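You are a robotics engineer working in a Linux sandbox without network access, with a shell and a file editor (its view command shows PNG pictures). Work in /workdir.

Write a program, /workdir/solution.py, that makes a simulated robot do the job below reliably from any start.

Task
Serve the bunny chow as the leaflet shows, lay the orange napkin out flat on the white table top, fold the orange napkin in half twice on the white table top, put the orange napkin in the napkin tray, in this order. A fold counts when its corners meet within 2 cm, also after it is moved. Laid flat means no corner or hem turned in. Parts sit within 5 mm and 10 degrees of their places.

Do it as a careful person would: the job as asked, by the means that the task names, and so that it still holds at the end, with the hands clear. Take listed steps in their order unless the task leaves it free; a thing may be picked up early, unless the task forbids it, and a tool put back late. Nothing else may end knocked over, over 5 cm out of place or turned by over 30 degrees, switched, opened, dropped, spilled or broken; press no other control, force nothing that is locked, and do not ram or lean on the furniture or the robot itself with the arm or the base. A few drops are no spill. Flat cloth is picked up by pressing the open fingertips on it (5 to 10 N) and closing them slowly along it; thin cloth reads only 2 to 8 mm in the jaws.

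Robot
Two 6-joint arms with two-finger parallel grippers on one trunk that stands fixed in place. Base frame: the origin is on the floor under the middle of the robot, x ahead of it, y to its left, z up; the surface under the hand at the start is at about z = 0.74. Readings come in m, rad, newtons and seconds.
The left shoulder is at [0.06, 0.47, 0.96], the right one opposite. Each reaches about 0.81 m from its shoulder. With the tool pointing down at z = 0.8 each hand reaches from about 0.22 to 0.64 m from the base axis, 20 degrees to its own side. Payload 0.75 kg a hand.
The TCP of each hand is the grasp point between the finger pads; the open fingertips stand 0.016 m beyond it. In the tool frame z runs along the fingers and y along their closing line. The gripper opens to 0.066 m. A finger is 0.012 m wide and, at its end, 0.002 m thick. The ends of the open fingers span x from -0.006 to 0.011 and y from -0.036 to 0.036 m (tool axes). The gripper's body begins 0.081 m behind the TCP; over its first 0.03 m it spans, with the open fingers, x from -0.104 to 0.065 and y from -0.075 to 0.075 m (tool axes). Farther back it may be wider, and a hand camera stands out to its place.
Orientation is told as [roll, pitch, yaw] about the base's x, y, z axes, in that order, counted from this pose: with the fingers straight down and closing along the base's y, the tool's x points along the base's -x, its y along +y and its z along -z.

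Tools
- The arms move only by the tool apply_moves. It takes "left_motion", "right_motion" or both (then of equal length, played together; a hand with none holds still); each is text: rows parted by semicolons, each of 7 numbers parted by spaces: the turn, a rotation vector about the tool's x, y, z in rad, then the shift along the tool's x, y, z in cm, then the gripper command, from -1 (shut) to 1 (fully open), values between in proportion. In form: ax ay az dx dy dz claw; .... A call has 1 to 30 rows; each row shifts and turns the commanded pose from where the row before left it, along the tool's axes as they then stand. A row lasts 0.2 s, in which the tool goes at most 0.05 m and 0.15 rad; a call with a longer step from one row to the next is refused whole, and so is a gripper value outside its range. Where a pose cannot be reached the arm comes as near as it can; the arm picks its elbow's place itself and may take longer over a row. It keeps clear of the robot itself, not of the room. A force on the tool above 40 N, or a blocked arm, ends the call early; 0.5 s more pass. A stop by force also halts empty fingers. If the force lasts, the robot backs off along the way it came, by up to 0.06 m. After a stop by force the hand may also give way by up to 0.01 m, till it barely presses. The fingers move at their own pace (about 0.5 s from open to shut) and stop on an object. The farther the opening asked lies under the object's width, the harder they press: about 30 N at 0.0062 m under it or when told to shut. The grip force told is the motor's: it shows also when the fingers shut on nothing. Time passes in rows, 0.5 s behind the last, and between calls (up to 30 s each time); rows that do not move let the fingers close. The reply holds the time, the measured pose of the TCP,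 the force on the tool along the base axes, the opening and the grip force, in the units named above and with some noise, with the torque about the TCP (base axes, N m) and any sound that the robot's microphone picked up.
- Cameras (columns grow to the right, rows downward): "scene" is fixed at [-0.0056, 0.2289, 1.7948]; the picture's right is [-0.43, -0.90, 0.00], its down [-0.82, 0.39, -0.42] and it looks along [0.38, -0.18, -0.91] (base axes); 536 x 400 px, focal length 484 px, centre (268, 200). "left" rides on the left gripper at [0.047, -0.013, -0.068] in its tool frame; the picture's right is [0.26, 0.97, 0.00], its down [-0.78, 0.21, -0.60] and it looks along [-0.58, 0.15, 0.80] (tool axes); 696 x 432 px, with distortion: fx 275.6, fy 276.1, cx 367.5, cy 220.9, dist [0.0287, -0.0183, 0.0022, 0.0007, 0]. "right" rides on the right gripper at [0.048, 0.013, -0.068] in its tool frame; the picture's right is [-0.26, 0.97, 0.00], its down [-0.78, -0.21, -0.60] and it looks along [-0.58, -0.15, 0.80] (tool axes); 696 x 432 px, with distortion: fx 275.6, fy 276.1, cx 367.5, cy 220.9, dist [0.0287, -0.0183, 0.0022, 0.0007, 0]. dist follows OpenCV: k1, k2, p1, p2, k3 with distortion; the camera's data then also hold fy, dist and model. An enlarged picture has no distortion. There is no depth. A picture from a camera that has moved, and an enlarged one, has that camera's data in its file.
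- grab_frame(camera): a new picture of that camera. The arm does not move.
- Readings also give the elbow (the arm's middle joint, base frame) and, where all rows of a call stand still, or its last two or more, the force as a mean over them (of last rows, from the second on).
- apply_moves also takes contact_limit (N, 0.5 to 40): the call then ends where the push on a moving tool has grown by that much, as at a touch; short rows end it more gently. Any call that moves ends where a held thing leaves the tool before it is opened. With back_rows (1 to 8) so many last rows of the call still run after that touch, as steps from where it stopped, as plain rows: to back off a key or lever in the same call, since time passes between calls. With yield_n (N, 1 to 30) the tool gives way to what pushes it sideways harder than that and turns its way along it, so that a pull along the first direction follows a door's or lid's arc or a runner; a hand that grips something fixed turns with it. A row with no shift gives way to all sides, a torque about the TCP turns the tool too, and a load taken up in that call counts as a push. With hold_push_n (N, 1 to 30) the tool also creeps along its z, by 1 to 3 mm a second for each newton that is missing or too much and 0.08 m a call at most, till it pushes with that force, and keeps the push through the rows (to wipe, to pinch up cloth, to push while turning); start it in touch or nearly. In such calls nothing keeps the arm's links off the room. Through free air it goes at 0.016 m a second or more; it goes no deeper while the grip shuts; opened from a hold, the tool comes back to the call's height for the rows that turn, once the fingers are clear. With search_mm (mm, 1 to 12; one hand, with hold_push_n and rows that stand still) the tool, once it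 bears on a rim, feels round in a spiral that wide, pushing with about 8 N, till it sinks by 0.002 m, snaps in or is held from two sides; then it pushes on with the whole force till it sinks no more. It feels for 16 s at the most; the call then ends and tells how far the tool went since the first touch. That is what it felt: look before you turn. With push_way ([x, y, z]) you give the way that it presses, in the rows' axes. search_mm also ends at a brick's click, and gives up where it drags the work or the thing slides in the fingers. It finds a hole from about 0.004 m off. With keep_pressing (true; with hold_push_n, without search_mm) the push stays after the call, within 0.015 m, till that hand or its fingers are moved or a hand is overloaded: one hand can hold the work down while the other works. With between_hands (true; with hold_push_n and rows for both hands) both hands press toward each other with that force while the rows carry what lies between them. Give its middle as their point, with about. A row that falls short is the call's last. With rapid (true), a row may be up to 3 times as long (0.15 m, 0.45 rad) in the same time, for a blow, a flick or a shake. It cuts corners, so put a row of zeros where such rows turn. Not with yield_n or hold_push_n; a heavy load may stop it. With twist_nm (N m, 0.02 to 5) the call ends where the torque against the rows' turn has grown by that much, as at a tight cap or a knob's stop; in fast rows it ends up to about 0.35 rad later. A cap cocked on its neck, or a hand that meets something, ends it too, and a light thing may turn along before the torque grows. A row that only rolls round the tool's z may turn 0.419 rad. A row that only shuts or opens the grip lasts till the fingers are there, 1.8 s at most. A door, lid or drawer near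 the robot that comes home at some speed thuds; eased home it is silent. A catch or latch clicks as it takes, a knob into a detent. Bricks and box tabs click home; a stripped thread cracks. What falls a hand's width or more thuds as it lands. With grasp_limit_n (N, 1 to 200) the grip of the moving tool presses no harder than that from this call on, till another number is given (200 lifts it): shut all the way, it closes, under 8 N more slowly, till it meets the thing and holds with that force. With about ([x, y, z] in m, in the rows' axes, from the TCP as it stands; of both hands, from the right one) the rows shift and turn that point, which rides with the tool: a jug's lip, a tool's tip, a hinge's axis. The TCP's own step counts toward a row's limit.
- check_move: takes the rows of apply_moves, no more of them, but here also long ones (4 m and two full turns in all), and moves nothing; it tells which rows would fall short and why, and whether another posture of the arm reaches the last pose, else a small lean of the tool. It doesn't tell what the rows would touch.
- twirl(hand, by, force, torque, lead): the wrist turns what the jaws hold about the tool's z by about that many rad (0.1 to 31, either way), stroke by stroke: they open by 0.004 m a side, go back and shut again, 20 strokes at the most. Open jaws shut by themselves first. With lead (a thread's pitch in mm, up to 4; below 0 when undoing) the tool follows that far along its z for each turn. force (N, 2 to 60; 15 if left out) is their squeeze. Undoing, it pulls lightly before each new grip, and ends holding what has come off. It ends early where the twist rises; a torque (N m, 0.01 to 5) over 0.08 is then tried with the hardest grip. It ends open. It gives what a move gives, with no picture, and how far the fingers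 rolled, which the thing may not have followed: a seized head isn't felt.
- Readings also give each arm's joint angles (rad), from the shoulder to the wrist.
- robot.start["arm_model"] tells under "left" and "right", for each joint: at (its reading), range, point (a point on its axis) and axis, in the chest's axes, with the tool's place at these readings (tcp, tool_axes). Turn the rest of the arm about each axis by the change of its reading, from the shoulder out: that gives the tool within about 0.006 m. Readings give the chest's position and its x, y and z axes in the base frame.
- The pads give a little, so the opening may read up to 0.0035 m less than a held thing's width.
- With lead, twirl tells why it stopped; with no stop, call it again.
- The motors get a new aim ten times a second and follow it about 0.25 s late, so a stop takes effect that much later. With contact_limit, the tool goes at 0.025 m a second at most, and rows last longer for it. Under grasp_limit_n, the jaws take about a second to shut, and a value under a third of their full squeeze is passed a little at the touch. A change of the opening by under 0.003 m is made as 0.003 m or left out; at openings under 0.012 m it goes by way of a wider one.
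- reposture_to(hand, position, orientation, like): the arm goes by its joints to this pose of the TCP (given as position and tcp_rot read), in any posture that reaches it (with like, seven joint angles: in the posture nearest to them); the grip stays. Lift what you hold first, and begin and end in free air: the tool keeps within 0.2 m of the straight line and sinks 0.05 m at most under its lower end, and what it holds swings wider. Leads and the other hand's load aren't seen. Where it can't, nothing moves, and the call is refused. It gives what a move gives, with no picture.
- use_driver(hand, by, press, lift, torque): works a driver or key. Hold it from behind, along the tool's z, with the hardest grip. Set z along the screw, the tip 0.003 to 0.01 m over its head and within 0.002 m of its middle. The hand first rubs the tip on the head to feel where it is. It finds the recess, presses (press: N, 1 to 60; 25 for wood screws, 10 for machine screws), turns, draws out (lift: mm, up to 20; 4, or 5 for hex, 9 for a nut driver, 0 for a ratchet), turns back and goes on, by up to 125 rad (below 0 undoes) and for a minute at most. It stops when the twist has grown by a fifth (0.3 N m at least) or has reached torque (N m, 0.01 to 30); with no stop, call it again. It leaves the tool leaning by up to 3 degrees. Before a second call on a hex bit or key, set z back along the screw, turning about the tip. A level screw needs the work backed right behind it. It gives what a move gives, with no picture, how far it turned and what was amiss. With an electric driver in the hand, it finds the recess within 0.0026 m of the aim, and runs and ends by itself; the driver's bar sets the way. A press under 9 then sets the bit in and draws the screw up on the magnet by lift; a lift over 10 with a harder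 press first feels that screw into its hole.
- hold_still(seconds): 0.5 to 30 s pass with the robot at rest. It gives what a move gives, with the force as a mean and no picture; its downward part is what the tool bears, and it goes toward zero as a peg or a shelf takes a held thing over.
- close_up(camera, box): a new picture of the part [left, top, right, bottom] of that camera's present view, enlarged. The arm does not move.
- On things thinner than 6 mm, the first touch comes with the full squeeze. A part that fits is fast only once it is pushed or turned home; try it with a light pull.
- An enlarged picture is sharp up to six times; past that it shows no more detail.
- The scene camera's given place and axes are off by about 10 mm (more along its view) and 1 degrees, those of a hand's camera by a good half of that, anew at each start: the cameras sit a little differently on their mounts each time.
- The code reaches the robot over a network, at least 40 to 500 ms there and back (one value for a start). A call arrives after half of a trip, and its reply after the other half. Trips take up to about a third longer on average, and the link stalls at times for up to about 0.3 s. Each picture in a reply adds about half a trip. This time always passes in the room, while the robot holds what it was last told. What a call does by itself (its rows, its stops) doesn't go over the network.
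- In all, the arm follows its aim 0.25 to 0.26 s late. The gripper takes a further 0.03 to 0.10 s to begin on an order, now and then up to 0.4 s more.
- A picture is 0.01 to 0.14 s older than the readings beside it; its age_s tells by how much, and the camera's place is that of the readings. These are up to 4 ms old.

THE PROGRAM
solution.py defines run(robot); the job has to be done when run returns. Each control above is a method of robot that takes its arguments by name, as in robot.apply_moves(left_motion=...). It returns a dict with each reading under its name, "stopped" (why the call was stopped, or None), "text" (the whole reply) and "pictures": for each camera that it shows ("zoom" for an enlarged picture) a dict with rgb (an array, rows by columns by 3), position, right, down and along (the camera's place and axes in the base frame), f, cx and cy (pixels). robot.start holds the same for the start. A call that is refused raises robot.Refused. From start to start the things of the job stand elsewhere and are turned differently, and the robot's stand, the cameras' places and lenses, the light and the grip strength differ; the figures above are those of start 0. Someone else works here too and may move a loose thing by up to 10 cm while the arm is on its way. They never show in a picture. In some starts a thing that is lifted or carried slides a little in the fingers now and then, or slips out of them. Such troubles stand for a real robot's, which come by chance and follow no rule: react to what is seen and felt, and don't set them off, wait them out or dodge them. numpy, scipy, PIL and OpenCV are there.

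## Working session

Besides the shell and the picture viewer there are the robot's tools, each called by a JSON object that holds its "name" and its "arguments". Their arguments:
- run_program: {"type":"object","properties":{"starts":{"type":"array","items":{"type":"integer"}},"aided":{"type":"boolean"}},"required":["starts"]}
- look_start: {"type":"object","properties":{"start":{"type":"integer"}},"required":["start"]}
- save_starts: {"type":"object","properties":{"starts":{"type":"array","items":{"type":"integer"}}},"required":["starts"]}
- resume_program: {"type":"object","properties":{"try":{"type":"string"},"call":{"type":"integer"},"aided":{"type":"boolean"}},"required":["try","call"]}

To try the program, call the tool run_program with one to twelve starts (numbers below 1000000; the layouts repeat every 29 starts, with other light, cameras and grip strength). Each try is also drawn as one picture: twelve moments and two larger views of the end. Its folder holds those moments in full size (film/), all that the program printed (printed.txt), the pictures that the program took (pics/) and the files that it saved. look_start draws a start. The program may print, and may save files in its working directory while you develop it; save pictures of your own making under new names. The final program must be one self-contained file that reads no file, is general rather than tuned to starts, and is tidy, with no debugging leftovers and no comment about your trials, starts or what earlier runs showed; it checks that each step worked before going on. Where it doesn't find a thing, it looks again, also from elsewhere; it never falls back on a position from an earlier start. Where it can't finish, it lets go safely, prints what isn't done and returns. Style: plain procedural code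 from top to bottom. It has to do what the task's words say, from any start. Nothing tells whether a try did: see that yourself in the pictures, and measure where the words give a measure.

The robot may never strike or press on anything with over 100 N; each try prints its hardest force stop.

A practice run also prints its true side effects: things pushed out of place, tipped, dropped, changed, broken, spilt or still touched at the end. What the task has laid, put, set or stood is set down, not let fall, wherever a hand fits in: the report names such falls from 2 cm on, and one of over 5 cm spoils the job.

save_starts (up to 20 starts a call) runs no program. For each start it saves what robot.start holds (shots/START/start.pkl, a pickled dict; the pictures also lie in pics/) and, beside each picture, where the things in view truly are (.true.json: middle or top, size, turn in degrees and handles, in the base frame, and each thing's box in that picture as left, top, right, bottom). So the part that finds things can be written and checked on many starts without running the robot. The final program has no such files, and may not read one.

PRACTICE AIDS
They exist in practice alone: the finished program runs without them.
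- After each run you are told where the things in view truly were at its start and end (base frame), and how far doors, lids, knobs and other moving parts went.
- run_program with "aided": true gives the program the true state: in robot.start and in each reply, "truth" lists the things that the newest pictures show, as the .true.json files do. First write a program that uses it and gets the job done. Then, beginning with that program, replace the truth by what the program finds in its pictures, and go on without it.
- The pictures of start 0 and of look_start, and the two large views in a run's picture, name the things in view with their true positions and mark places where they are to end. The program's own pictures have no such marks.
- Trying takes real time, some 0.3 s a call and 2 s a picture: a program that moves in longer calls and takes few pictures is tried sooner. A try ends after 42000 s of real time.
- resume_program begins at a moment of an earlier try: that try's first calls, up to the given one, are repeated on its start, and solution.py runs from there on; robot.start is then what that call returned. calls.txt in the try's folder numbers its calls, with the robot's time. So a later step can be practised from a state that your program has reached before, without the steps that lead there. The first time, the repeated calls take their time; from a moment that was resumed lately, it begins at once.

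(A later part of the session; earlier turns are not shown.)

View /workdir/v/a.png

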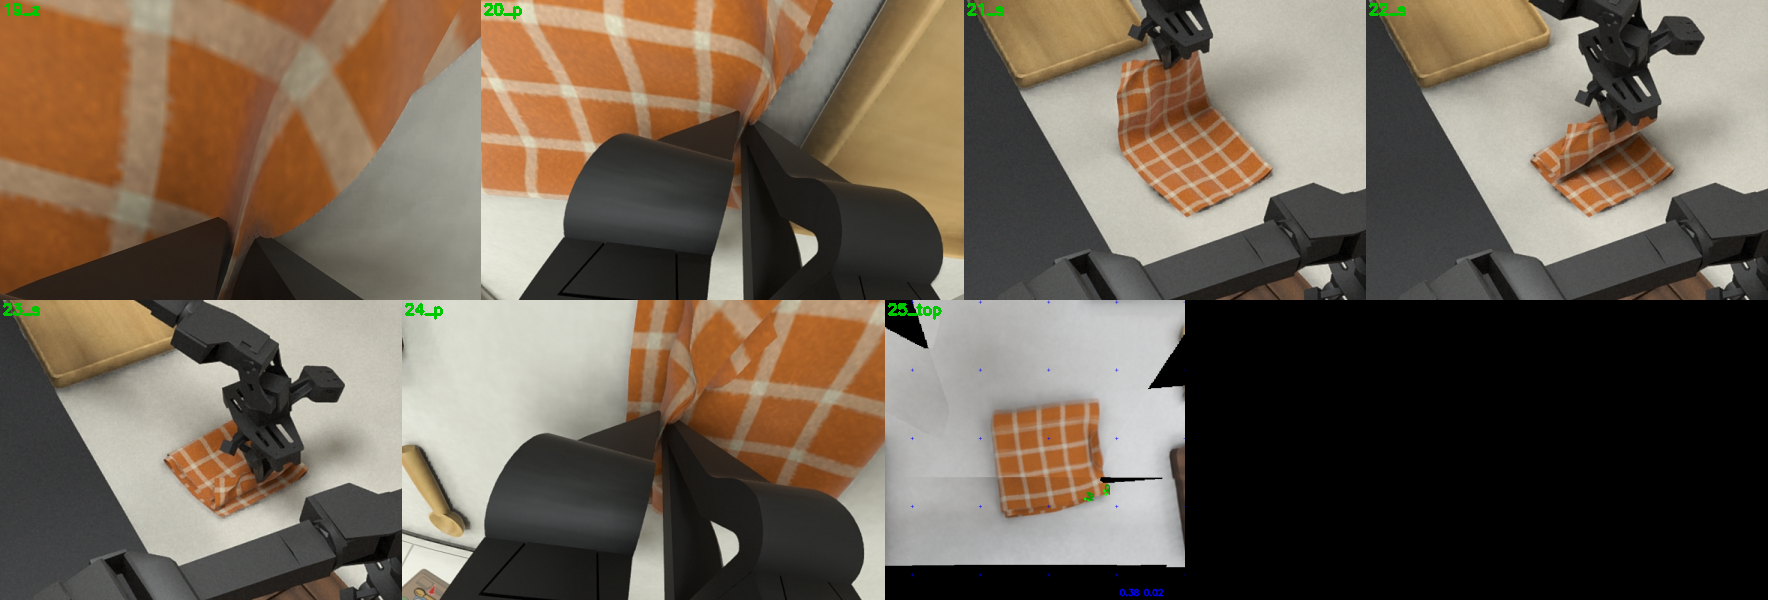

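```bash
cd /workdir; ls; cat build.sh; cat src/p1_arms.py
```

```text
D0.pkl
D15.pkl
D17.pkl
D8.pkl
__pycache__
build.sh
cal.py
cams4.pkl
dev_hooks.py
dv.py
e1.py
e2.py
e3.py
e4.py
ex_cloth.py
lay.py
lib.py
lv.py
m.sh
mont.py
off.py
pics
runs
shots
solution.py
src
start0
t1.py
t10.py
t2.py
t3.py
t4.py
t4b.py
t5.py
t6.py
t7.py
t8.py
t9.py
v
xl.py
#!/bin/bash
# build.sh [experiment file]: concatenates the sources into solution.py
cd /workdir
if [ -n "$1" ]; then cat src/p*.py dev_hooks.py "$@" > solution.py; else cat src/p*.py > solution.py; fi
cat src/p*.py > lib.py; python3 -m py_compile solution.py
"""Serve the bunny chow, spread the napkin, fold it twice and put it in its tray.

Lengths are in metres, angles in radians.  A pose of a hand is
[x, y, z, roll, pitch, yaw], with x, y, z the point between its fingertips.
"""
import cv2
import numpy as np
from scipy import ndimage
from scipy.optimize import least_squares
from scipy.spatial.transform import Rotation

HANDS = ("left", "right")
SIDE = {"left": 1.0, "right": -1.0}
TABLE = 0.74
OPENING = 0.066
TIP = np.array([0.0035, 0.0, 0.016])
DOWN = np.diag([-1.0, 1.0, -1.0])
FLANGE = np.array([[0.0, 0.0, 1.0], [0.0, 1.0, 0.0], [-1.0, 0.0, 0.0]])
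UPPER_ARM, ELBOW_BEND, FOREARM, WRIST = np.hypot(0.3, 0.06), np.arctan2(0.06, 0.3), 0.3, 0.2
JOINT_LOW = np.array([-2.9, -1.7, 0.2, -2.0, 0.22, -2.9])
JOINT_HIGH = np.array([2.9, 1.15, 2.95, 2.0, 2.1, 2.9])
# The least lead that overcomes each joint's friction, forward and backward.
LEAD_UP = np.array([0.0015, 0.005, 0.002, -1.0, -1.0, -1.0])
LEAD_DOWN = np.array([-0.0015, -0.009, -0.005, 1.0, 1.0, 1.0])

JOB = {}     # the robot, its last reply and the steps that are done
ARM = {}     # for each hand: its calibration and what it was last told
PLACE = {}   # for each thing: [x, y, yaw], as last seen


# ---------------------------------------------------------------- geometry

def turn(axis, angle):
    """Rotation matrices about the x (0), y (1) or z (2) axis."""
    angle = np.asarray(angle, float)
    i, j = (axis + 1) % 3, (axis + 2) % 3
    m = np.zeros(angle.shape + (3, 3))
    m[..., axis, axis] = 1.0
    m[..., i, i] = m[..., j, j] = np.cos(angle)
    m[..., j, i] = np.sin(angle)
    m[..., i, j] = -np.sin(angle)
    return m


def spin(vector):
    return Rotation.from_rotvec(vector).as_matrix()


def spin_of(matrix):
    return Rotation.from_matrix(matrix).as_rotvec()


def wrap(angle, period=2 * np.pi):
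    return (angle + period / 2) % period - period / 2


def length(v):
    return np.linalg.norm(v, axis=-1)


def unit(v):
    return v / np.maximum(length(v), 1e-9)[..., None]


def heading(v):
    return np.arctan2(v[..., 1], v[..., 0])


def way(angle):
    return np.stack([np.cos(angle), np.sin(angle)], -1)


def at_height(xy, z):
    xy = np.asarray(xy, float)[..., :2]
    return np.concatenate([xy, np.broadcast_to(z, xy.shape[:-1])[..., None]], -1)


def attitude(pose):
    """The tool's axes (as columns) at these poses."""
    return turn(2, pose[..., 5]) @ turn(1, pose[..., 4]) @ turn(0, pose[..., 3]) @ DOWN


def make_pose(hand, point, axes):
    """The pose with this point and these axes, its yaw on the turn the wrist can take."""
    pose = np.r_[point, Rotation.from_matrix(axes @ DOWN).as_euler("xyz")]
    outward = bearing(hand, point)
    pose[5] = outward + wrap(pose[5] - outward)
    return pose


def raised(pose, by):
    return pose + np.array([0, 0, by, 0, 0, 0])


def other(hand):
    return "right" if hand == "left" else "left"


# ---------------------------------------------------------------- arms

def bearing(hand, point):
    return heading(np.asarray(point)[..., :2] - ARM[hand]["shoulder"][:2])


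def forward(hand, q):
    """TCP and tool axes for these joint angles."""
    waist = turn(2, q[..., 0])
    upper = waist @ turn(1, q[..., 1] + ELBOW_BEND)
    fore = waist @ turn(1, q[..., 1] + q[..., 2] - np.pi / 2)
    axes = fore @ turn(0, q[..., 3]) @ turn(1, q[..., 4]) @ turn(0, q[..., 5]) @ FLANGE
    tcp = UPPER_ARM * upper[..., 2] + FOREARM * fore[..., 0] + WRIST * axes[..., 2]
    return ARM[hand]["shoulder"] + tcp, axes


def inverse(hand, tcp, axes):
    """Joint angles, elbow up; a pose beyond reach gives a nearly stretched arm."""
    w = tcp - WRIST * axes[..., 2] - ARM[hand]["shoulder"]
    span = np.minimum(length(w), UPPER_ARM + FOREARM - 1e-4)
    rise = np.arctan2(length(w[..., :2]), w[..., 2])
    upper = rise - np.arccos((UPPER_ARM ** 2 + span ** 2 - FOREARM ** 2) / (2 * UPPER_ARM * span))
    fore = np.arctan2(UPPER_ARM * np.cos(upper) - span * np.cos(rise),
                      span * np.sin(rise) - UPPER_ARM * np.sin(upper))
    m = np.swapaxes(turn(2, heading(w)) @ turn(1, fore), -1, -2) @ axes @ FLANGE.T
    return np.stack([heading(w), upper - ELBOW_BEND, fore - upper + ELBOW_BEND + np.pi / 2,
                     np.arctan2(m[..., 1, 0], -m[..., 2, 0]), np.arccos(np.clip(m[..., 0, 0], -1, 1)),
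                     np.arctan2(m[..., 0, 1], m[..., 0, 2])], -1)


def joints_for(hand, pose):
    """The joint readings at which the fingertips truly are at this pose."""
    fault, axes = ARM[hand]["fault"], attitude(pose)
    return inverse(hand, pose[..., :3] - axes @ TIP - fault[6:9], axes) - fault[:6]


def true_tool(hand, q, fault):
    """True TCP and axes at these readings.  A fault holds the six joint offsets,
    the shift of the arm's foot, and the shift and turn of the hand's camera."""
    tcp, axes = forward(hand, q + fault[:6])
    return tcp + fault[6:9], axes


def reachable(hand, pose):
    q = joints_for(hand, pose)
    bend = q[..., 2] + ARM[hand]["fault"][2]
    return ((q > JOINT_LOW) & (q < JOINT_HIGH)).all(-1) & (bend > 0.34)


def read_tool(hand, reply):
    angles = np.r_[0.0, 0.0, 0.0, reply[hand + "_tcp_rot"]]
    return np.array(reply[hand + "_position"], float), attitude(angles)


def read_joints(hand):
    return inverse(hand, *read_tool(hand, JOB["reply"]))


def where(hand):
    """The pose at which the fingertips are now."""
    tcp, axes = true_tool(hand, read_joints(hand), ARM[hand]["fault"])
    return make_pose(hand, tcp + axes @ TIP, axes)


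def gap(hand):
    return JOB["reply"][hand + "_finger_gap"]


def begin(robot):
    for state in (JOB, ARM, PLACE):
        state.clear()
    JOB.update(robot=robot, reply=robot.start, done=[])
    for hand in HANDS:
        tcp, axes = read_tool(hand, robot.start)
        picture = robot.start["pictures"][hand]
        shoulder = np.add(robot.start["chest position"], robot.start["arm_model"][hand]["point"][1])
        ARM[hand] = dict(shoulder=shoulder, fault=np.zeros(15), lead=np.zeros(6), aim=(tcp, axes),
                         opening=gap(hand), white=None, drifted=False,
                         mount=(axes.T @ (picture["position"] - tcp), axes.T @ camera_axes(picture)))
        ARM[hand]["goal"] = where(hand)


def play(paths, **options):
    """Run rows of [pose, opening] for one or both hands.  True if nothing stopped them."""
    count = max(len(path) for path in paths.values())
    for first in range(0, count, 30):
        motions, aims = {}, {}
        for hand, path in paths.items():
            arm = ARM[hand]
            part = np.asarray(path)[np.minimum(np.arange(first, min(first + 30, count)), len(path) - 1)]
            aims[hand] = [arm["aim"], *zip(*forward(hand, joints_for(hand, part[:, :6]) + arm["lead"]))]
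            rows = [np.r_[spin_of(a.T @ b), a.T @ (q - p) * 100, np.clip(2 * opening / OPENING - 1, -1, 1)]
                    for (p, a), (q, b), opening in zip(aims[hand], aims[hand][1:], part[:, 6])]
            motions[hand + "_motion"] = ";".join(" ".join("%.5f" % v for v in row) for row in rows)
            arm["goal"], arm["opening"] = part[-1, :6], part[-1, 6]
        before = {hand: where(hand) for hand in paths}
        reply = JOB["reply"] = JOB["robot"].apply_moves(**motions, **options)
        for hand in paths:
            arm = ARM[hand]
            arm["aim"] = aims[hand][-1]
            if reply["stopped"] or any(key.startswith(hand + " hand") for key in reply):
                arm.update(aim=read_tool(hand, reply), goal=where(hand), lead=np.zeros(6), drifted=True)
            elif "hold_push_n" in options:
                sunk = where(hand)[2] - before[hand][2]
                arm.update(aim=(arm["aim"][0] + [0, 0, sunk], arm["aim"][1]), goal=raised(arm["goal"], sunk), drifted=True)
        if reply["stopped"]:
            return False
    return True


def line(start, end, count, opening):
    """Rows from one pose to another that set off and arrive gently."""
    s = np.arange(1, count + 1) / count
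    s = 0.5 * s + 0.25 * (1 - np.cos(np.pi * s))
    return np.c_[start + s[:, None] * (end - start), np.full(count, opening)]


def glide(routes, pace=0.03, opening=None, fine=False, **options):
    """Take the hands together through their lists of poses, by pace per row.
    A fine move keeps the lead that was learnt against the joints' friction."""
    routes = {hand: np.vstack([ARM[hand]["goal"], route]) for hand, route in routes.items()}
    paths = {hand: [] for hand in routes}
    for leg in range(max(len(route) for route in routes.values()) - 1):
        ends = {hand: route[np.minimum([leg, leg + 1], len(route) - 1)] for hand, route in routes.items()}
        count = max(max(length(b[:3] - a[:3]) / pace, length(b[3:] - a[3:]) / min(0.1, 5 * pace))
                    for a, b in ends.values())
        for hand, (a, b) in ends.items():
            width = ARM[hand]["opening"] if opening is None else opening
            paths[hand].extend(line(a, b, int(count) + 1, width))
    if not fine:
        for hand in routes:
            ARM[hand]["lead"] = np.zeros(6)
    return play(paths, **options)


def learn_lead(hand):
    """Let the command run ahead of each joint by as much as that joint trails it."""
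    arm, q = ARM[hand], read_joints(hand)
    miss = joints_for(hand, arm["goal"]) - q
    lag = arm["lead"] + miss
    lead = np.where(miss > 0.0015, np.maximum(lag, LEAD_UP), np.where(miss < -0.0015, np.minimum(lag, LEAD_DOWN), lag))
    arm["lead"] = np.clip(lead, -0.06, 0.06)


def trim(hands, sideways=0.001, upward=0.002, tries=4):
    """Correct these hands until their fingertips are at their goals."""
    for _ in range(tries):
        misses = {hand: where(hand) - ARM[hand]["goal"] for hand in hands}
        astray = [hand for hand, miss in misses.items()
                  if length(miss[:2]) > sideways or abs(miss[2]) > upward or length(wrap(miss[3:])) > 0.015]
        if not astray:
            return
        for hand in astray:
            learn_lead(hand)
        glide({hand: ARM[hand]["goal"] for hand in astray}, fine=True)


def renew_aim(hand):
    """After a touch the commanded pose is known only roughly: set it anew, in free air."""
    arm = ARM[hand]
    if arm["drifted"]:
        tcp, axes = arm["aim"]
        try:
            JOB["reply"] = JOB["robot"].reposture_to(
                hand=hand, position=tcp.tolist(), like=JOB["reply"][hand + "_joint angles"],
                orientation=Rotation.from_matrix(axes @ DOWN).as_euler("xyz").tolist())
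            arm["drifted"] = False
        except JOB["robot"].Refused:
            pass


def set_opening(hands, opening, rows=1, **options):
    """Move the fingers to this opening in so many rows, with the hands still."""
    steps = np.arange(1, rows + 1) / rows
    return play({hand: [np.r_[ARM[hand]["goal"], gap(hand) + s * (opening - gap(hand))] for s in steps]
                 for hand in hands}, **options)


def rest_pose(hand):
    return np.array([0.3, 0.46 * SIDE[hand], 1.0, 0.0, 0.0, 0.0])
```

```bash
cd /workdir; cat src/p2_sight.py; cat src/p3_survey.py
```

```text
# ---------------------------------------------------------------- pictures

def camera_axes(picture):
    u, _, v = np.linalg.svd(np.array([picture["right"], picture["down"], picture["along"]], float).T)
    return u @ v


def camera_at(hand, tcp, axes, fault):
    """Place and axes of a hand's camera when its tool is here."""
    offset, mounted = ARM[hand]["mount"]
    return tcp + axes @ (offset + fault[9:12]), axes @ spin(fault[12:15]) @ mounted


def project(view, points):
    local = (points - view["eye"]) @ view["axes"]
    return local[..., :2] / np.maximum(local[..., 2:], 1e-4) * view["focal"] + view["centre"]


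def ground_point(view, pixels, z):
    """Where the rays through these pixels meet the level z."""
    ray = at_height((np.asarray(pixels, float) - view["centre"]) / view["focal"], 1.0) @ view["axes"].T
    return view["eye"] + ray * (z - view["eye"][2]) / np.minimum(ray[..., 2:], -1e-3)


def sample(image, pixels, outside=np.nan):
    pixels = np.clip(pixels, -9, 9999).astype(np.float32)
    return cv2.remap(image, pixels[..., 0], pixels[..., 1], cv2.INTER_LINEAR, borderValue=(outside,) * 3)


def finger_points(opening, sign, back):
    """The four corners of a finger's cross-section, so far behind its end (tool frame)."""
    inner, outer = opening / 2 + 0.092 * back, opening / 2 + 0.0017 + 0.407 * back
    near, far, z = 0.0085 + 0.204 * back, -0.0014 - 0.352 * back, TIP[2] - back
    return np.array([[near, sign * outer, z], [near, sign * inner, z], [far, sign * inner, z], [far, sign * outer, z]])


def place_view(view):
    """Work out where a picture was taken from, and which part of it the fingers leave free."""
    hand, fault = view["hand"], ARM[view["hand"]]["fault"]
    tcp, axes = true_tool(hand, view["joints"], fault)
    view["eye"], view["axes"] = camera_at(hand, tcp, axes, fault)
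    view["tool"] = (tcp + axes @ TIP, axes)
    free = view["inside"].copy()
    for sign in (-1, 1):
        wedge = np.vstack([finger_points(view["gap"], sign, back) for back in (0.0, 0.07)])
        root = np.vstack([finger_points(view["gap"], sign, back) for back in (0.033, 0.07)])
        root = np.vstack([root, finger_points(view["gap"] + 0.03, sign, 0.047), finger_points(view["gap"] + 0.05, sign, 0.06)])
        for points in (wedge, root):
            outline = cv2.convexHull(np.clip(project(view, tcp + points @ axes.T), -3000, 3000).astype(np.int32))
            cv2.fillConvexPoly(free, outline, 0)
    view["free"] = cv2.erode(free, np.ones((7, 7), np.uint8)) > 0
    return view


def table_colour(rgb, cast):
    """The colour of the white table in this picture; cast is its hue, if that is known."""
    pixels = cv2.blur(rgb, (5, 5))[::4, ::4].reshape(-1, 3) + 1.0
    if cast is not None:
        grey = np.ptp(np.log(pixels / cast), axis=1) < 0.07
        pixels = pixels[grey] if grey.mean() > 0.1 else pixels
    colour = np.median(pixels[pixels[:, 2] >= np.percentile(pixels[:, 2], 75)], 0)
    return colour if cast is None else cast / cast[1] * colour[1]


def make_view(hand, picture):
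    """A hand camera's picture, freed of distortion and measured against the table's colour.
    'tone' holds brightness, redness and yellowness as differences, 'hue' as log ratios."""
    focal = np.array([picture["f"], picture.get("fy", picture["f"])], float)
    centre = np.array([picture["cx"], picture["cy"]], float)
    matrix = np.array([[focal[0], 0, centre[0]], [0, focal[1], centre[1]], [0, 0, 1]])
    dist = np.array(picture.get("dist", np.zeros(5)), float)
    rgb = cv2.undistort(picture["rgb"], matrix, dist)
    inside = (cv2.undistort(np.full(rgb.shape[:2], 255, np.uint8), matrix, dist) == 255).astype(np.uint8)
    white = table_colour(rgb, ARM[hand]["white"])
    level = (cv2.GaussianBlur(rgb.astype(np.float32), (0, 0), 0.7) / white).astype(np.float32)
    mix = np.array([[0, 1, 0], [1, -1, 0], [0, 1, -1]], np.float32)
    offset, mounted = ARM[hand]["mount"]
    axes = camera_axes(picture) @ mounted.T
    return place_view(dict(hand=hand, rgb=rgb, inside=inside, focal=focal, centre=centre, gap=gap(hand), white=white,
                           tone=cv2.transform(level, mix), hue=cv2.transform(np.log(level + 0.045), mix),
                           joints=inverse(hand, picture["position"] - axes @ offset, axes)))


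def look(hand):
    """A picture taken once the hand has come to rest."""
    tcp, axes = read_tool(hand, JOB["reply"])
    last = tcp + axes @ ARM[hand]["mount"][0]
    for _ in range(4):
        picture = JOB["robot"].grab_frame(camera=hand)["pictures"][hand]
        moved, last = length(last - picture["position"]), np.array(picture["position"])
        if moved < 0.0007:
            break
    return make_view(hand, picture)


def between(value, low, high, soft):
    return np.clip(np.minimum(value - low, high - value) / soft + 0.5, 0, 1)


def likeness(view, stuff):
    """From 0 to 1: how much each pixel looks like this stuff; NaN where the fingers are."""
    light, red, yellow = np.moveaxis(view["hue"], -1, 0)
    if stuff == "table":
        like = between(np.hypot(red, yellow), -1, 0.055, 0.04) * between(light, -0.9, 9, 0.3)
    elif stuff == "dark wood":
        like = between(red, 0.07, 0.36, 0.06) * between(yellow - red, -0.25, 0.03, 0.06) * between(light, -9, -0.35, 0.2)
    elif stuff == "pale wood":
        like = between(red, 0.09, 0.29, 0.05) * between(yellow - red, 0.07, 0.33, 0.06) * between(light, -1.1, 9, 0.2)
    elif stuff == "bread":
        like = between(red, 0.012, 0.1, 0.025) * between(yellow, 0.075, 0.25, 0.04) * between(light, -0.7, 9, 0.2)
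    elif stuff == "orange":
        like = between(red, 0.28, 9, 0.1) * between(yellow, 0.3, 9, 0.1) * between(light, -1.3, 9, 0.2)
    elif stuff == "cloth":
        near = cv2.dilate(((red > 0.33) & (yellow > 0.2) & (light > -1.9)).astype(np.uint8), np.ones((15, 15), np.uint8))
        like = near * between(red, 0.12, 9, 0.1) * between(yellow, 0.06, 9, 0.04)
    elif stuff == "chutney":
        like = between(red, 0.15, 9, 0.1) * between(red - yellow, 0.1, 9, 0.1) * between(light, -9, -0.9, 0.3)
    else:
        like = between(red, -0.09, -0.008, 0.016) * between(yellow, 0.04, 0.2, 0.03) * between(light, -0.7, 9, 0.2)
    return np.where(view["free"], like, np.nan).astype(np.float32)


def grid(low, high, step):
    """Points of a level grid: rows run along x, columns along y."""
    return np.stack(np.meshgrid(*(np.arange(a, b, step) for a, b in zip(low, high)), indexing="ij"), -1)


def from_above(views, images, points):
    """The mean of what the pictures show at these points; NaN where none shows them."""
    total = weight = 0.0
    for view, image in zip(views, images):
        seen = sample(image, project(view, points))
        steep = (unit(view["eye"] - points)[..., 2] ** 4) * ~np.isnan(seen) * ~behind_leaflet(view["eye"], points)
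        total, weight = total + np.nan_to_num(seen) * steep, weight + steep
    return np.where(weight > 0.02, total / np.maximum(weight, 1e-9), np.nan).astype(np.float32)


# ---------------------------------------------------------------- the things' shapes

def rounded(half_x, half_y, radius, centre=(0.0, 0.0)):
    """A rectangle with round corners, anticlockwise; a circle where all three sizes agree."""
    angles = (np.arange(4)[:, None] + np.linspace(0, 1, 7)) * np.pi / 2
    corners = np.array([[1, 1], [-1, 1], [-1, -1], [1, -1]]) * [half_x - radius, half_y - radius]
    points = (corners[:, None] + radius * way(angles)).reshape(-1, 2) + centre
    return points[length(points - np.roll(points, 1, 0)) > 1e-6]


def circle(radius, centre=(0.0, 0.0)):
    return rounded(radius, radius, radius, centre)


def edge_points(loop, contrast, step):
    """Rows of [point, direction, contrast] along a closed anticlockwise loop in space.
    The contrast weighs how brightness, redness and yellowness differ inside from outside."""
    ends = np.vstack([loop, loop[:1]])
    run = np.r_[0, np.cumsum(length(np.diff(ends, axis=0)))]
    along = np.arange(step / 2, run[-1], step)
    piece = np.searchsorted(run, along) - 1
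    direction = unit(ends[piece + 1] - ends[piece])
    points = ends[piece] + direction * (along - run[piece])[:, None]
    return np.c_[points, direction, np.tile(contrast, (len(along), 1))]


def as_seen(eye, points, z=0.0):
    """Where these points appear on the level z."""
    return eye[:2] + (points[:, :2] - eye[:2]) * ((eye[2] - z) / np.maximum(eye[2] - points[:, 2:3], 1e-3))


def silhouette(eye, *rings):
    """The outline of the convex body spanned by these (loop, height) rings."""
    points = np.vstack([at_height(loop, z) for loop, z in rings])
    return points[cv2.convexHull(as_seen(eye, points).astype(np.float32), returnPoints=False)[:, 0]]


def depth_in(loop, points):
    """How far these level points lie inside a loop; below 0 outside."""
    loop = (np.asarray(loop)[:, :2] * 1000).astype(np.float32)
    return np.array([cv2.pointPolygonTest(loop, (1000.0 * x, 1000.0 * y), True) for x, y in points]) / 1000


BOARD_TOP = 0.016
SPOON_SLOT = np.array([(-0.0177, -0.063), (0.0515, -0.063), (0.0515, -0.0726), (0.097, -0.0726),
                       (0.097, -0.0394), (0.0515, -0.0394), (0.0515, -0.049), (-0.0177, -0.049)])
# The leaflet's steps in their order, with each part's place on the board.
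SEATS = {"loaf": (-0.064, 0.0), "plug": (-0.064, 0.0), "chutney": (0.076, 0.05), "carrot": (0.012, 0.05),
         "raita": (0.044, -0.004), "spoon": (0.0397, -0.056)}
DISHES = ("chutney", "carrot", "raita")
FOOTPRINT = {"board": rounded(0.112, 0.083, 0.01), "tray": rounded(0.1025, 0.1025, 0.012),
             "loaf": rounded(0.029, 0.038, 0.004), "plug": rounded(0.02, 0.028, 0.005),
             **{dish: circle(0.0225) for dish in DISHES}}


def edges_of(name, eye):
    """The edges of a thing that show from this eye, in the thing's frame (origin under its middle)."""
    if name == "board":
        hollows = [rounded(0.0302, 0.0392, 0.0001, SEATS["loaf"]), SPOON_SLOT] + [circle(0.0202, SEATS[d]) for d in DISHES]
        return np.vstack([edge_points(silhouette(eye, (FOOTPRINT[name], 0.0), (FOOTPRINT[name], BOARD_TOP)), (-4, 0, 0), 0.004)]
                         + [edge_points(at_height(loop, BOARD_TOP), (-10, 0, 0), 0.004) for loop in hollows])
    if name == "tray":
        return edge_points(silhouette(eye, (FOOTPRINT[name] * 0.976, 0.001), (FOOTPRINT[name], 0.026)), (0, 0, 7), 0.005)


# ---------------------------------------------------------------- fitting shapes to pictures

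def find_edges(view, tone, points, directions, contrasts, reach):
    """Search across each expected edge.  Gives the pixel found, the edge's normal and its strength."""
    pixels = project(view, points)
    along = unit(project(view, points + 0.001 * directions) - pixels)
    normal = np.c_[-along[:, 1], along[:, 0]]
    steps = np.arange(-reach - 1.5, reach + 1.6, 0.5)
    probes = pixels[:, None] + normal[:, None] * steps[:, None]
    profile = sum(sample(tone, probes + side * along[:, None]) for side in (-1.2, 0.0, 1.2)) / 3
    profile = (profile * contrasts[:, None]).sum(-1)
    drop, steps = profile[:, :-4] - profile[:, 4:], steps[2:-2]
    shown = ~np.isnan(drop[:, len(steps) // 2])
    drop = np.nan_to_num(drop)
    peak = (drop[:, 1:-1] >= drop[:, :-2]) & (drop[:, 1:-1] >= drop[:, 2:])
    best = (peak * np.sqrt(np.clip(drop[:, 1:-1], 0, 2)) * (1 - 0.5 * (steps[1:-1] / reach) ** 2)).argmax(1) + 1
    before, top, after = (drop[np.arange(len(best)), best + k] for k in (-1, 0, 1))
    offset = steps[best] + np.clip(0.25 * (before - after) / np.minimum(before - 2 * top + after, -1e-6), -0.5, 0.5)
    strength = np.where((top > 0.25) & (top >= before) & (top >= after), np.minimum(top, 1.0), 0.0)
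    return pixels + normal * offset[:, None], normal, strength * shown, shown


def fit_shape(view, shape, origin, axes, spread, reaches=(8, 4, 2, 2), free=None):
    """Shift and turn a shape (a function of the eye, giving edge rows) onto a picture.
    The spread says how far it may go along and about its own axes.  Gives its origin and axes,
    the share of its visible edges that were met, their number, and the fit's information."""
    tone = np.where((view["free"] if free is None else free)[..., None], view["tone"], np.nan).astype(np.float32)
    prior, moved = np.diag(1 / np.square(spread)), np.zeros(6)
    for reach in reaches:
        edges = shape(axes.T @ (view["eye"] - origin))
        found, normal, strength, shown = find_edges(view, tone, origin + edges[:, :3] @ axes.T,
                                                    edges[:, 3:6] @ axes.T, edges[:, 6:], reach)
        for _ in range(4):
            points = origin + edges[:, :3] @ axes.T
            local = (points - view["eye"]) @ view["axes"]
            depth = np.maximum(local[:, 2:], 0.01)
            pull = normal * view["focal"] / depth
            pull = np.c_[pull, -(pull * local[:, :2] / depth).sum(1)] @ view["axes"].T @ axes
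            jacobian = np.c_[pull, np.cross(edges[:, :3], pull)]
            miss = ((found - project(view, points)) * normal).sum(1) * shown
            scale = max(0.5, reach / 4)
            weight = strength / (1 + (miss / scale) ** 2) / scale ** 2 / 4
            information = jacobian.T @ (jacobian * weight[:, None])
            step = np.linalg.solve(information + prior, jacobian.T @ (weight * miss) - prior @ moved)
            origin, axes, moved = origin + axes @ step[:3], axes @ spin(step[3:]), moved + step
    met = int(((strength > 0) & (np.abs(miss) < 1.0)).sum())
    return dict(origin=origin, axes=axes, share=met / max(shown.sum(), 1), met=met, information=information)


def fit_thing(view, name, origin, axes, spread, **options):
    return fit_shape(view, lambda eye: edges_of(name, eye), origin, axes, spread, **options)


def lying_at(place):
    return at_height(place, TABLE), turn(2, place[2])


def place_of(fit):
    return np.r_[fit["origin"][:2], heading(fit["axes"][:, 0])]


# For each thing, its patches of colour: (stuff, height, loop, the stuff around it or None, width of that margin).
PATCHES = {"board": [("dark wood", BOARD_TOP, FOOTPRINT["board"], "table", 0.025)],
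           "tray": [("pale wood", 0.02, FOOTPRINT["tray"], "table", 0.025)]}


def spot(views, name, low, high):
    """The place in this area where the pictures look most like the thing, and a score up to 1."""
    size = length(FOOTPRINT[name]).max()
    step = 0.004 if size > 0.1 else 0.002
    half = int((size + 0.03) / step)
    points = grid(np.asarray(low) - half * step, np.asarray(high) + half * step, step)
    layers = []
    for stuff, z, loop, around, width in PATCHES[name]:
        inner, outer = (from_above(views, [likeness(view, s) for view in views], at_height(points, TABLE + z))
                        for s in (stuff, around or stuff))
        layers.append((np.nan_to_num(inner, nan=0.3), np.nan_to_num(outer if around else 1 - outer, nan=0.5), loop, width))
    best = (-1.0, None)
    period = {"spoon": 2 * np.pi, "tray": np.pi / 2}.get(name, 0.1 if name in DISHES else np.pi)
    for yaw in np.arange(0, period, 0.1):
        score = 1.0
        for inner, outer, loop, width in layers:
            mask = np.zeros((2 * half + 1,) * 2, np.uint8)
            cv2.fillPoly(mask, [np.round(((loop @ turn(2, yaw)[:2, :2].T)[:, ::-1] / step + half) * 16).astype(np.int32)], 1, shift=4)
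            away = cv2.distanceTransform(1 - mask, cv2.DIST_L2, 3) * step
            for image, kernel in ((inner, mask), (outer, (away > step) & (away < width))):
                score = score * cv2.matchTemplate(image, (kernel / kernel.sum()).astype(np.float32), cv2.TM_CCORR)
        row, column = np.unravel_index(score.argmax(), score.shape)
        if score[row, column] > best[0]:
            best = (float(score[row, column]), np.r_[points[row + half, column + half], yaw])
    return best[1], best[0]


def behind_leaflet(eye, points):
    return np.zeros(points.shape[:-1], bool)


# ---------------------------------------------------------------- calibration

FAULT_SPREAD = np.r_[0.02, 0.012, 0.012, 0.05, 0.04, 0.06, 0.008, 0.008, 0.008, [0.012] * 3, [0.01] * 3]
LOOSE = np.array([0.03, 0.03, 0.02, 0.1, 0.1, 0.15])


def finger_edges():
    rows = []
    for sign in (-1, 1):
        end, near, far = (finger_points(OPENING, sign, back) for back in (0.0, 0.03, 0.045))
        for a, b, count in ((near[0], end[0], 14), (end[1], end[2], 7), (end[2], far[2], 14)):
            points = a + np.linspace(0.15, 0.85, count)[:, None] * (b - a)
            rows.append(np.c_[points, np.tile(np.r_[sign * unit(b - a), -4, 0, 0], (count, 1))])
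    return np.vstack(rows)


def sighting(view, name, fit, floor):
    """A fit, kept as the shape's pose in the camera's frame with a matrix that weighs errors in it."""
    spread = np.linalg.inv(fit["information"] + np.diag(1 / LOOSE ** 2)) + np.diag(np.square(floor))
    return dict(hand=view["hand"], joints=view["joints"], name=name, weigh=np.linalg.inv(np.linalg.cholesky(spread)),
                origin=view["axes"].T @ (fit["origin"] - view["eye"]), axes=view["axes"].T @ fit["axes"])


def sight_fingers(hand, views):
    """Find the open fingers, which stay dark in all pictures; they show where the camera truly sits."""
    tone = np.zeros_like(views[0]["tone"])
    tone[..., 0] = np.minimum(np.max([view["tone"][..., 0] for view in views], 0), 0.7)
    view = dict(views[0], tone=tone, eye=ARM[hand]["mount"][0], axes=ARM[hand]["mount"][1])
    edges, shifts = finger_edges(), np.arange(-0.03, 0.0301, 0.002)
    shifts = np.stack(np.meshgrid(shifts, shifts, shifts), -1).reshape(-1, 1, 3)
    pixels = project(view, edges[:, :3] + shifts)
    across = 4 * unit(project(view, edges[:, :3] + 0.001 * edges[:, 3:6] + shifts) - pixels)[..., ::-1] * [-1, 1]
    light = cv2.GaussianBlur(tone[..., 0], (0, 0), 2.5)
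    score = (sample(light, pixels + across, 0.3) - sample(light, pixels - across, 0.3)).mean(1)
    fit = fit_shape(view, lambda eye: edges, shifts[score.argmax(), 0], np.eye(3), [0.01] * 3 + [0.012] * 3,
                    free=view["inside"] > 0)
    return sighting(view, "fingers", fit, [0.0001] * 3 + [0.004, 0.004, 0.002]) if fit["share"] > 0.7 else None


def calibrate(sightings):
    """Find both arms' faults, with the places of the board and the tray, from all sightings.
    Gives each sighting's remaining error."""
    names = sorted({s["name"] for s in sightings} - {"fingers"})

    def errors(x):
        rows = []
        for s in sightings:
            fault = x[:15] if s["hand"] == "left" else x[15:30]
            if s["name"] == "fingers":
                tool = origin, axes = np.zeros(3), np.eye(3)
            else:
                tool = true_tool(s["hand"], s["joints"], fault)
                origin, axes = lying_at(x[30:].reshape(-1, 3)[names.index(s["name"])])
            eye, camera = camera_at(s["hand"], *tool, fault)
            rows.append(s["weigh"] @ np.r_[axes.T @ (eye + camera @ s["origin"] - origin), spin_of(axes.T @ camera @ s["axes"])])
        return np.array(rows)

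    def cost(x):
        rows = errors(x)
        return np.r_[(rows / (1 + (rows ** 2).sum(1, keepdims=True) / 25) ** 0.25).ravel(), x[:30] / np.tile(FAULT_SPREAD, 2)]

    start = np.concatenate([ARM[hand]["fault"] for hand in HANDS] + [PLACE[name] for name in names])
    x = least_squares(cost, start, x_scale=0.01, max_nfev=20, ftol=1e-4).x
    for hand, fault in zip(HANDS, (x[:15], x[15:30])):
        aimed = joints_for(hand, ARM[hand]["goal"])
        ARM[hand]["fault"] = fault
        tcp, axes = true_tool(hand, aimed, fault)
        ARM[hand]["goal"] = make_pose(hand, tcp + axes @ TIP, axes)
    PLACE.update(zip(names, x[30:].reshape(-1, 3)))
    return length(errors(x))


def sight_thing(view, name):
    """Measure the board or the tray in one picture, near where it is thought to lie."""
    guess, score = spot([view], name, PLACE[name][:2] - 0.04, PLACE[name][:2] + 0.04)
    guess[2] = PLACE[name][2] + wrap(guess[2] - PLACE[name][2], np.pi if name == "board" else np.pi / 2)
    fit = max((fit_thing(view, name, *lying_at(place), LOOSE, reaches=(16, 10, 6, 3, 2, 2)) for place in (PLACE[name], guess)),
              key=lambda fit: fit["met"])
    if fit["met"] < (130 if name == "board" else 90) or fit["share"] < 0.55:
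        return []
    return [sighting(view, name, fit, [0.0003] * 3 + [0.002] * 3 if name == "board" else [0.001] * 3 + [0.006] * 3)]


def aim_camera(hand, target, distance, angles):
    """Poses with these angles that show the target in the free part of the hand's picture."""
    poses = np.c_[np.zeros((len(angles), 3)), angles]
    axes = attitude(poses)
    offset, mounted = camera_at(hand, np.zeros(3), np.eye(3), ARM[hand]["fault"])
    ray = mounted @ unit(np.array([0.0, -0.42, 1.0]))
    poses[:, :3] = target - axes @ (offset + distance * ray - TIP)
    return poses


def calibration_poses(hand, name, count):
    """Poses as unlike each other as may be, all of which show this thing."""
    target = at_height(PLACE[name], TABLE)
    angles = np.stack(np.meshgrid([-0.35, 0, 0.35], np.arange(-0.7, 0.6, 0.2),
                                  bearing(hand, target) + np.arange(-1.8, 1.9, 0.45)), -1).reshape(-1, 3)
    poses = np.vstack([aim_camera(hand, target, distance, angles) for distance in (0.26, 0.33)])
    poses = poses[reachable(hand, poses) & (poses[:, 2] > 0.9) & (poses[:, 0] > 0.22) & (poses[:, 0] < 0.44)]
    joints = joints_for(hand, poses) * [2, 2, 2, 1, 1, 0.6]
    chosen = [int(np.abs(poses[:, 3:5]).sum(1).argmin())] if len(poses) else []
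    while 0 < len(chosen) < min(count, len(poses)):
        chosen.append(int(length(joints[:, None] - joints[chosen]).min(1).argmax()))
    return list(poses[chosen][np.argsort(poses[chosen, 5])])


def overview_poses(hand, shift=0.0):
    side = SIDE[hand]
    return [np.array([x, side * y + shift, z, 0.0, pitch, -0.26 * side])
            for x, y, z, pitch in ((0.28, 0.3, 1.06, 0.15), (0.39, 0.22, 1.06, 0.05), (0.46, 0.32, 1.06, -0.15))]


def overview(hands, shift=0.0):
    """Pictures of the whole table from high up."""
    views = []
    for step in range(3):
        glide({hand: overview_poses(hand, shift * SIDE[hand])[step] for hand in hands}, opening=OPENING)
        views += [look(hand) for hand in hands]
    return views


def survey():
    """Look over the table and calibrate both arms on the fingers, the board and the tray."""
    views = overview(HANDS)
    for hand in HANDS:
        ARM[hand]["white"] = np.median([view["white"] for view in views if view["hand"] == hand], 0)
    sightings = [sight_fingers(hand, [view for view in views if view["hand"] == hand]) for hand in HANDS]
    calibrate(sightings)
    views = [place_view(view) for view in views]
    for hand, name in (("right", "board"), ("left", "tray")):
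        own = [view for view in views if view["hand"] == hand]
        PLACE[name], score = spot(own, name, (0.15, -0.7), (0.6, 0.8))
        print(name, PLACE[name], score)
        if name == "board":
            turned = [PLACE[name] + [0, 0, half] for half in (0, np.pi)]
            PLACE[name] = max(turned, key=lambda place: sum(
                fit_thing(view, name, *lying_at(place), LOOSE, reaches=(10, 6, 3, 2))["met"] for view in own))
        for view in own:
            sightings += sight_thing(view, name)
    print(calibrate(sightings).round(1))
    for plan in ({"right": ("board", 6), "left": ("tray", 4)}, {"left": ("board", 3)}):
        poses = {hand: calibration_poses(hand, *plan[hand]) if hand in plan else [rest_pose(hand)] for hand in HANDS}
        for step in range(max(len(p) for p in poses.values())):
            glide({hand: poses[hand][step] for hand in HANDS if step < len(poses[hand])})
            for hand in plan:
                if step < len(poses[hand]):
                    views.append(look(hand))
                    sightings += sight_thing(views[-1], plan[hand][0])
        print(calibrate(sightings).round(1))
    return [place_view(view) for view in views]
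```

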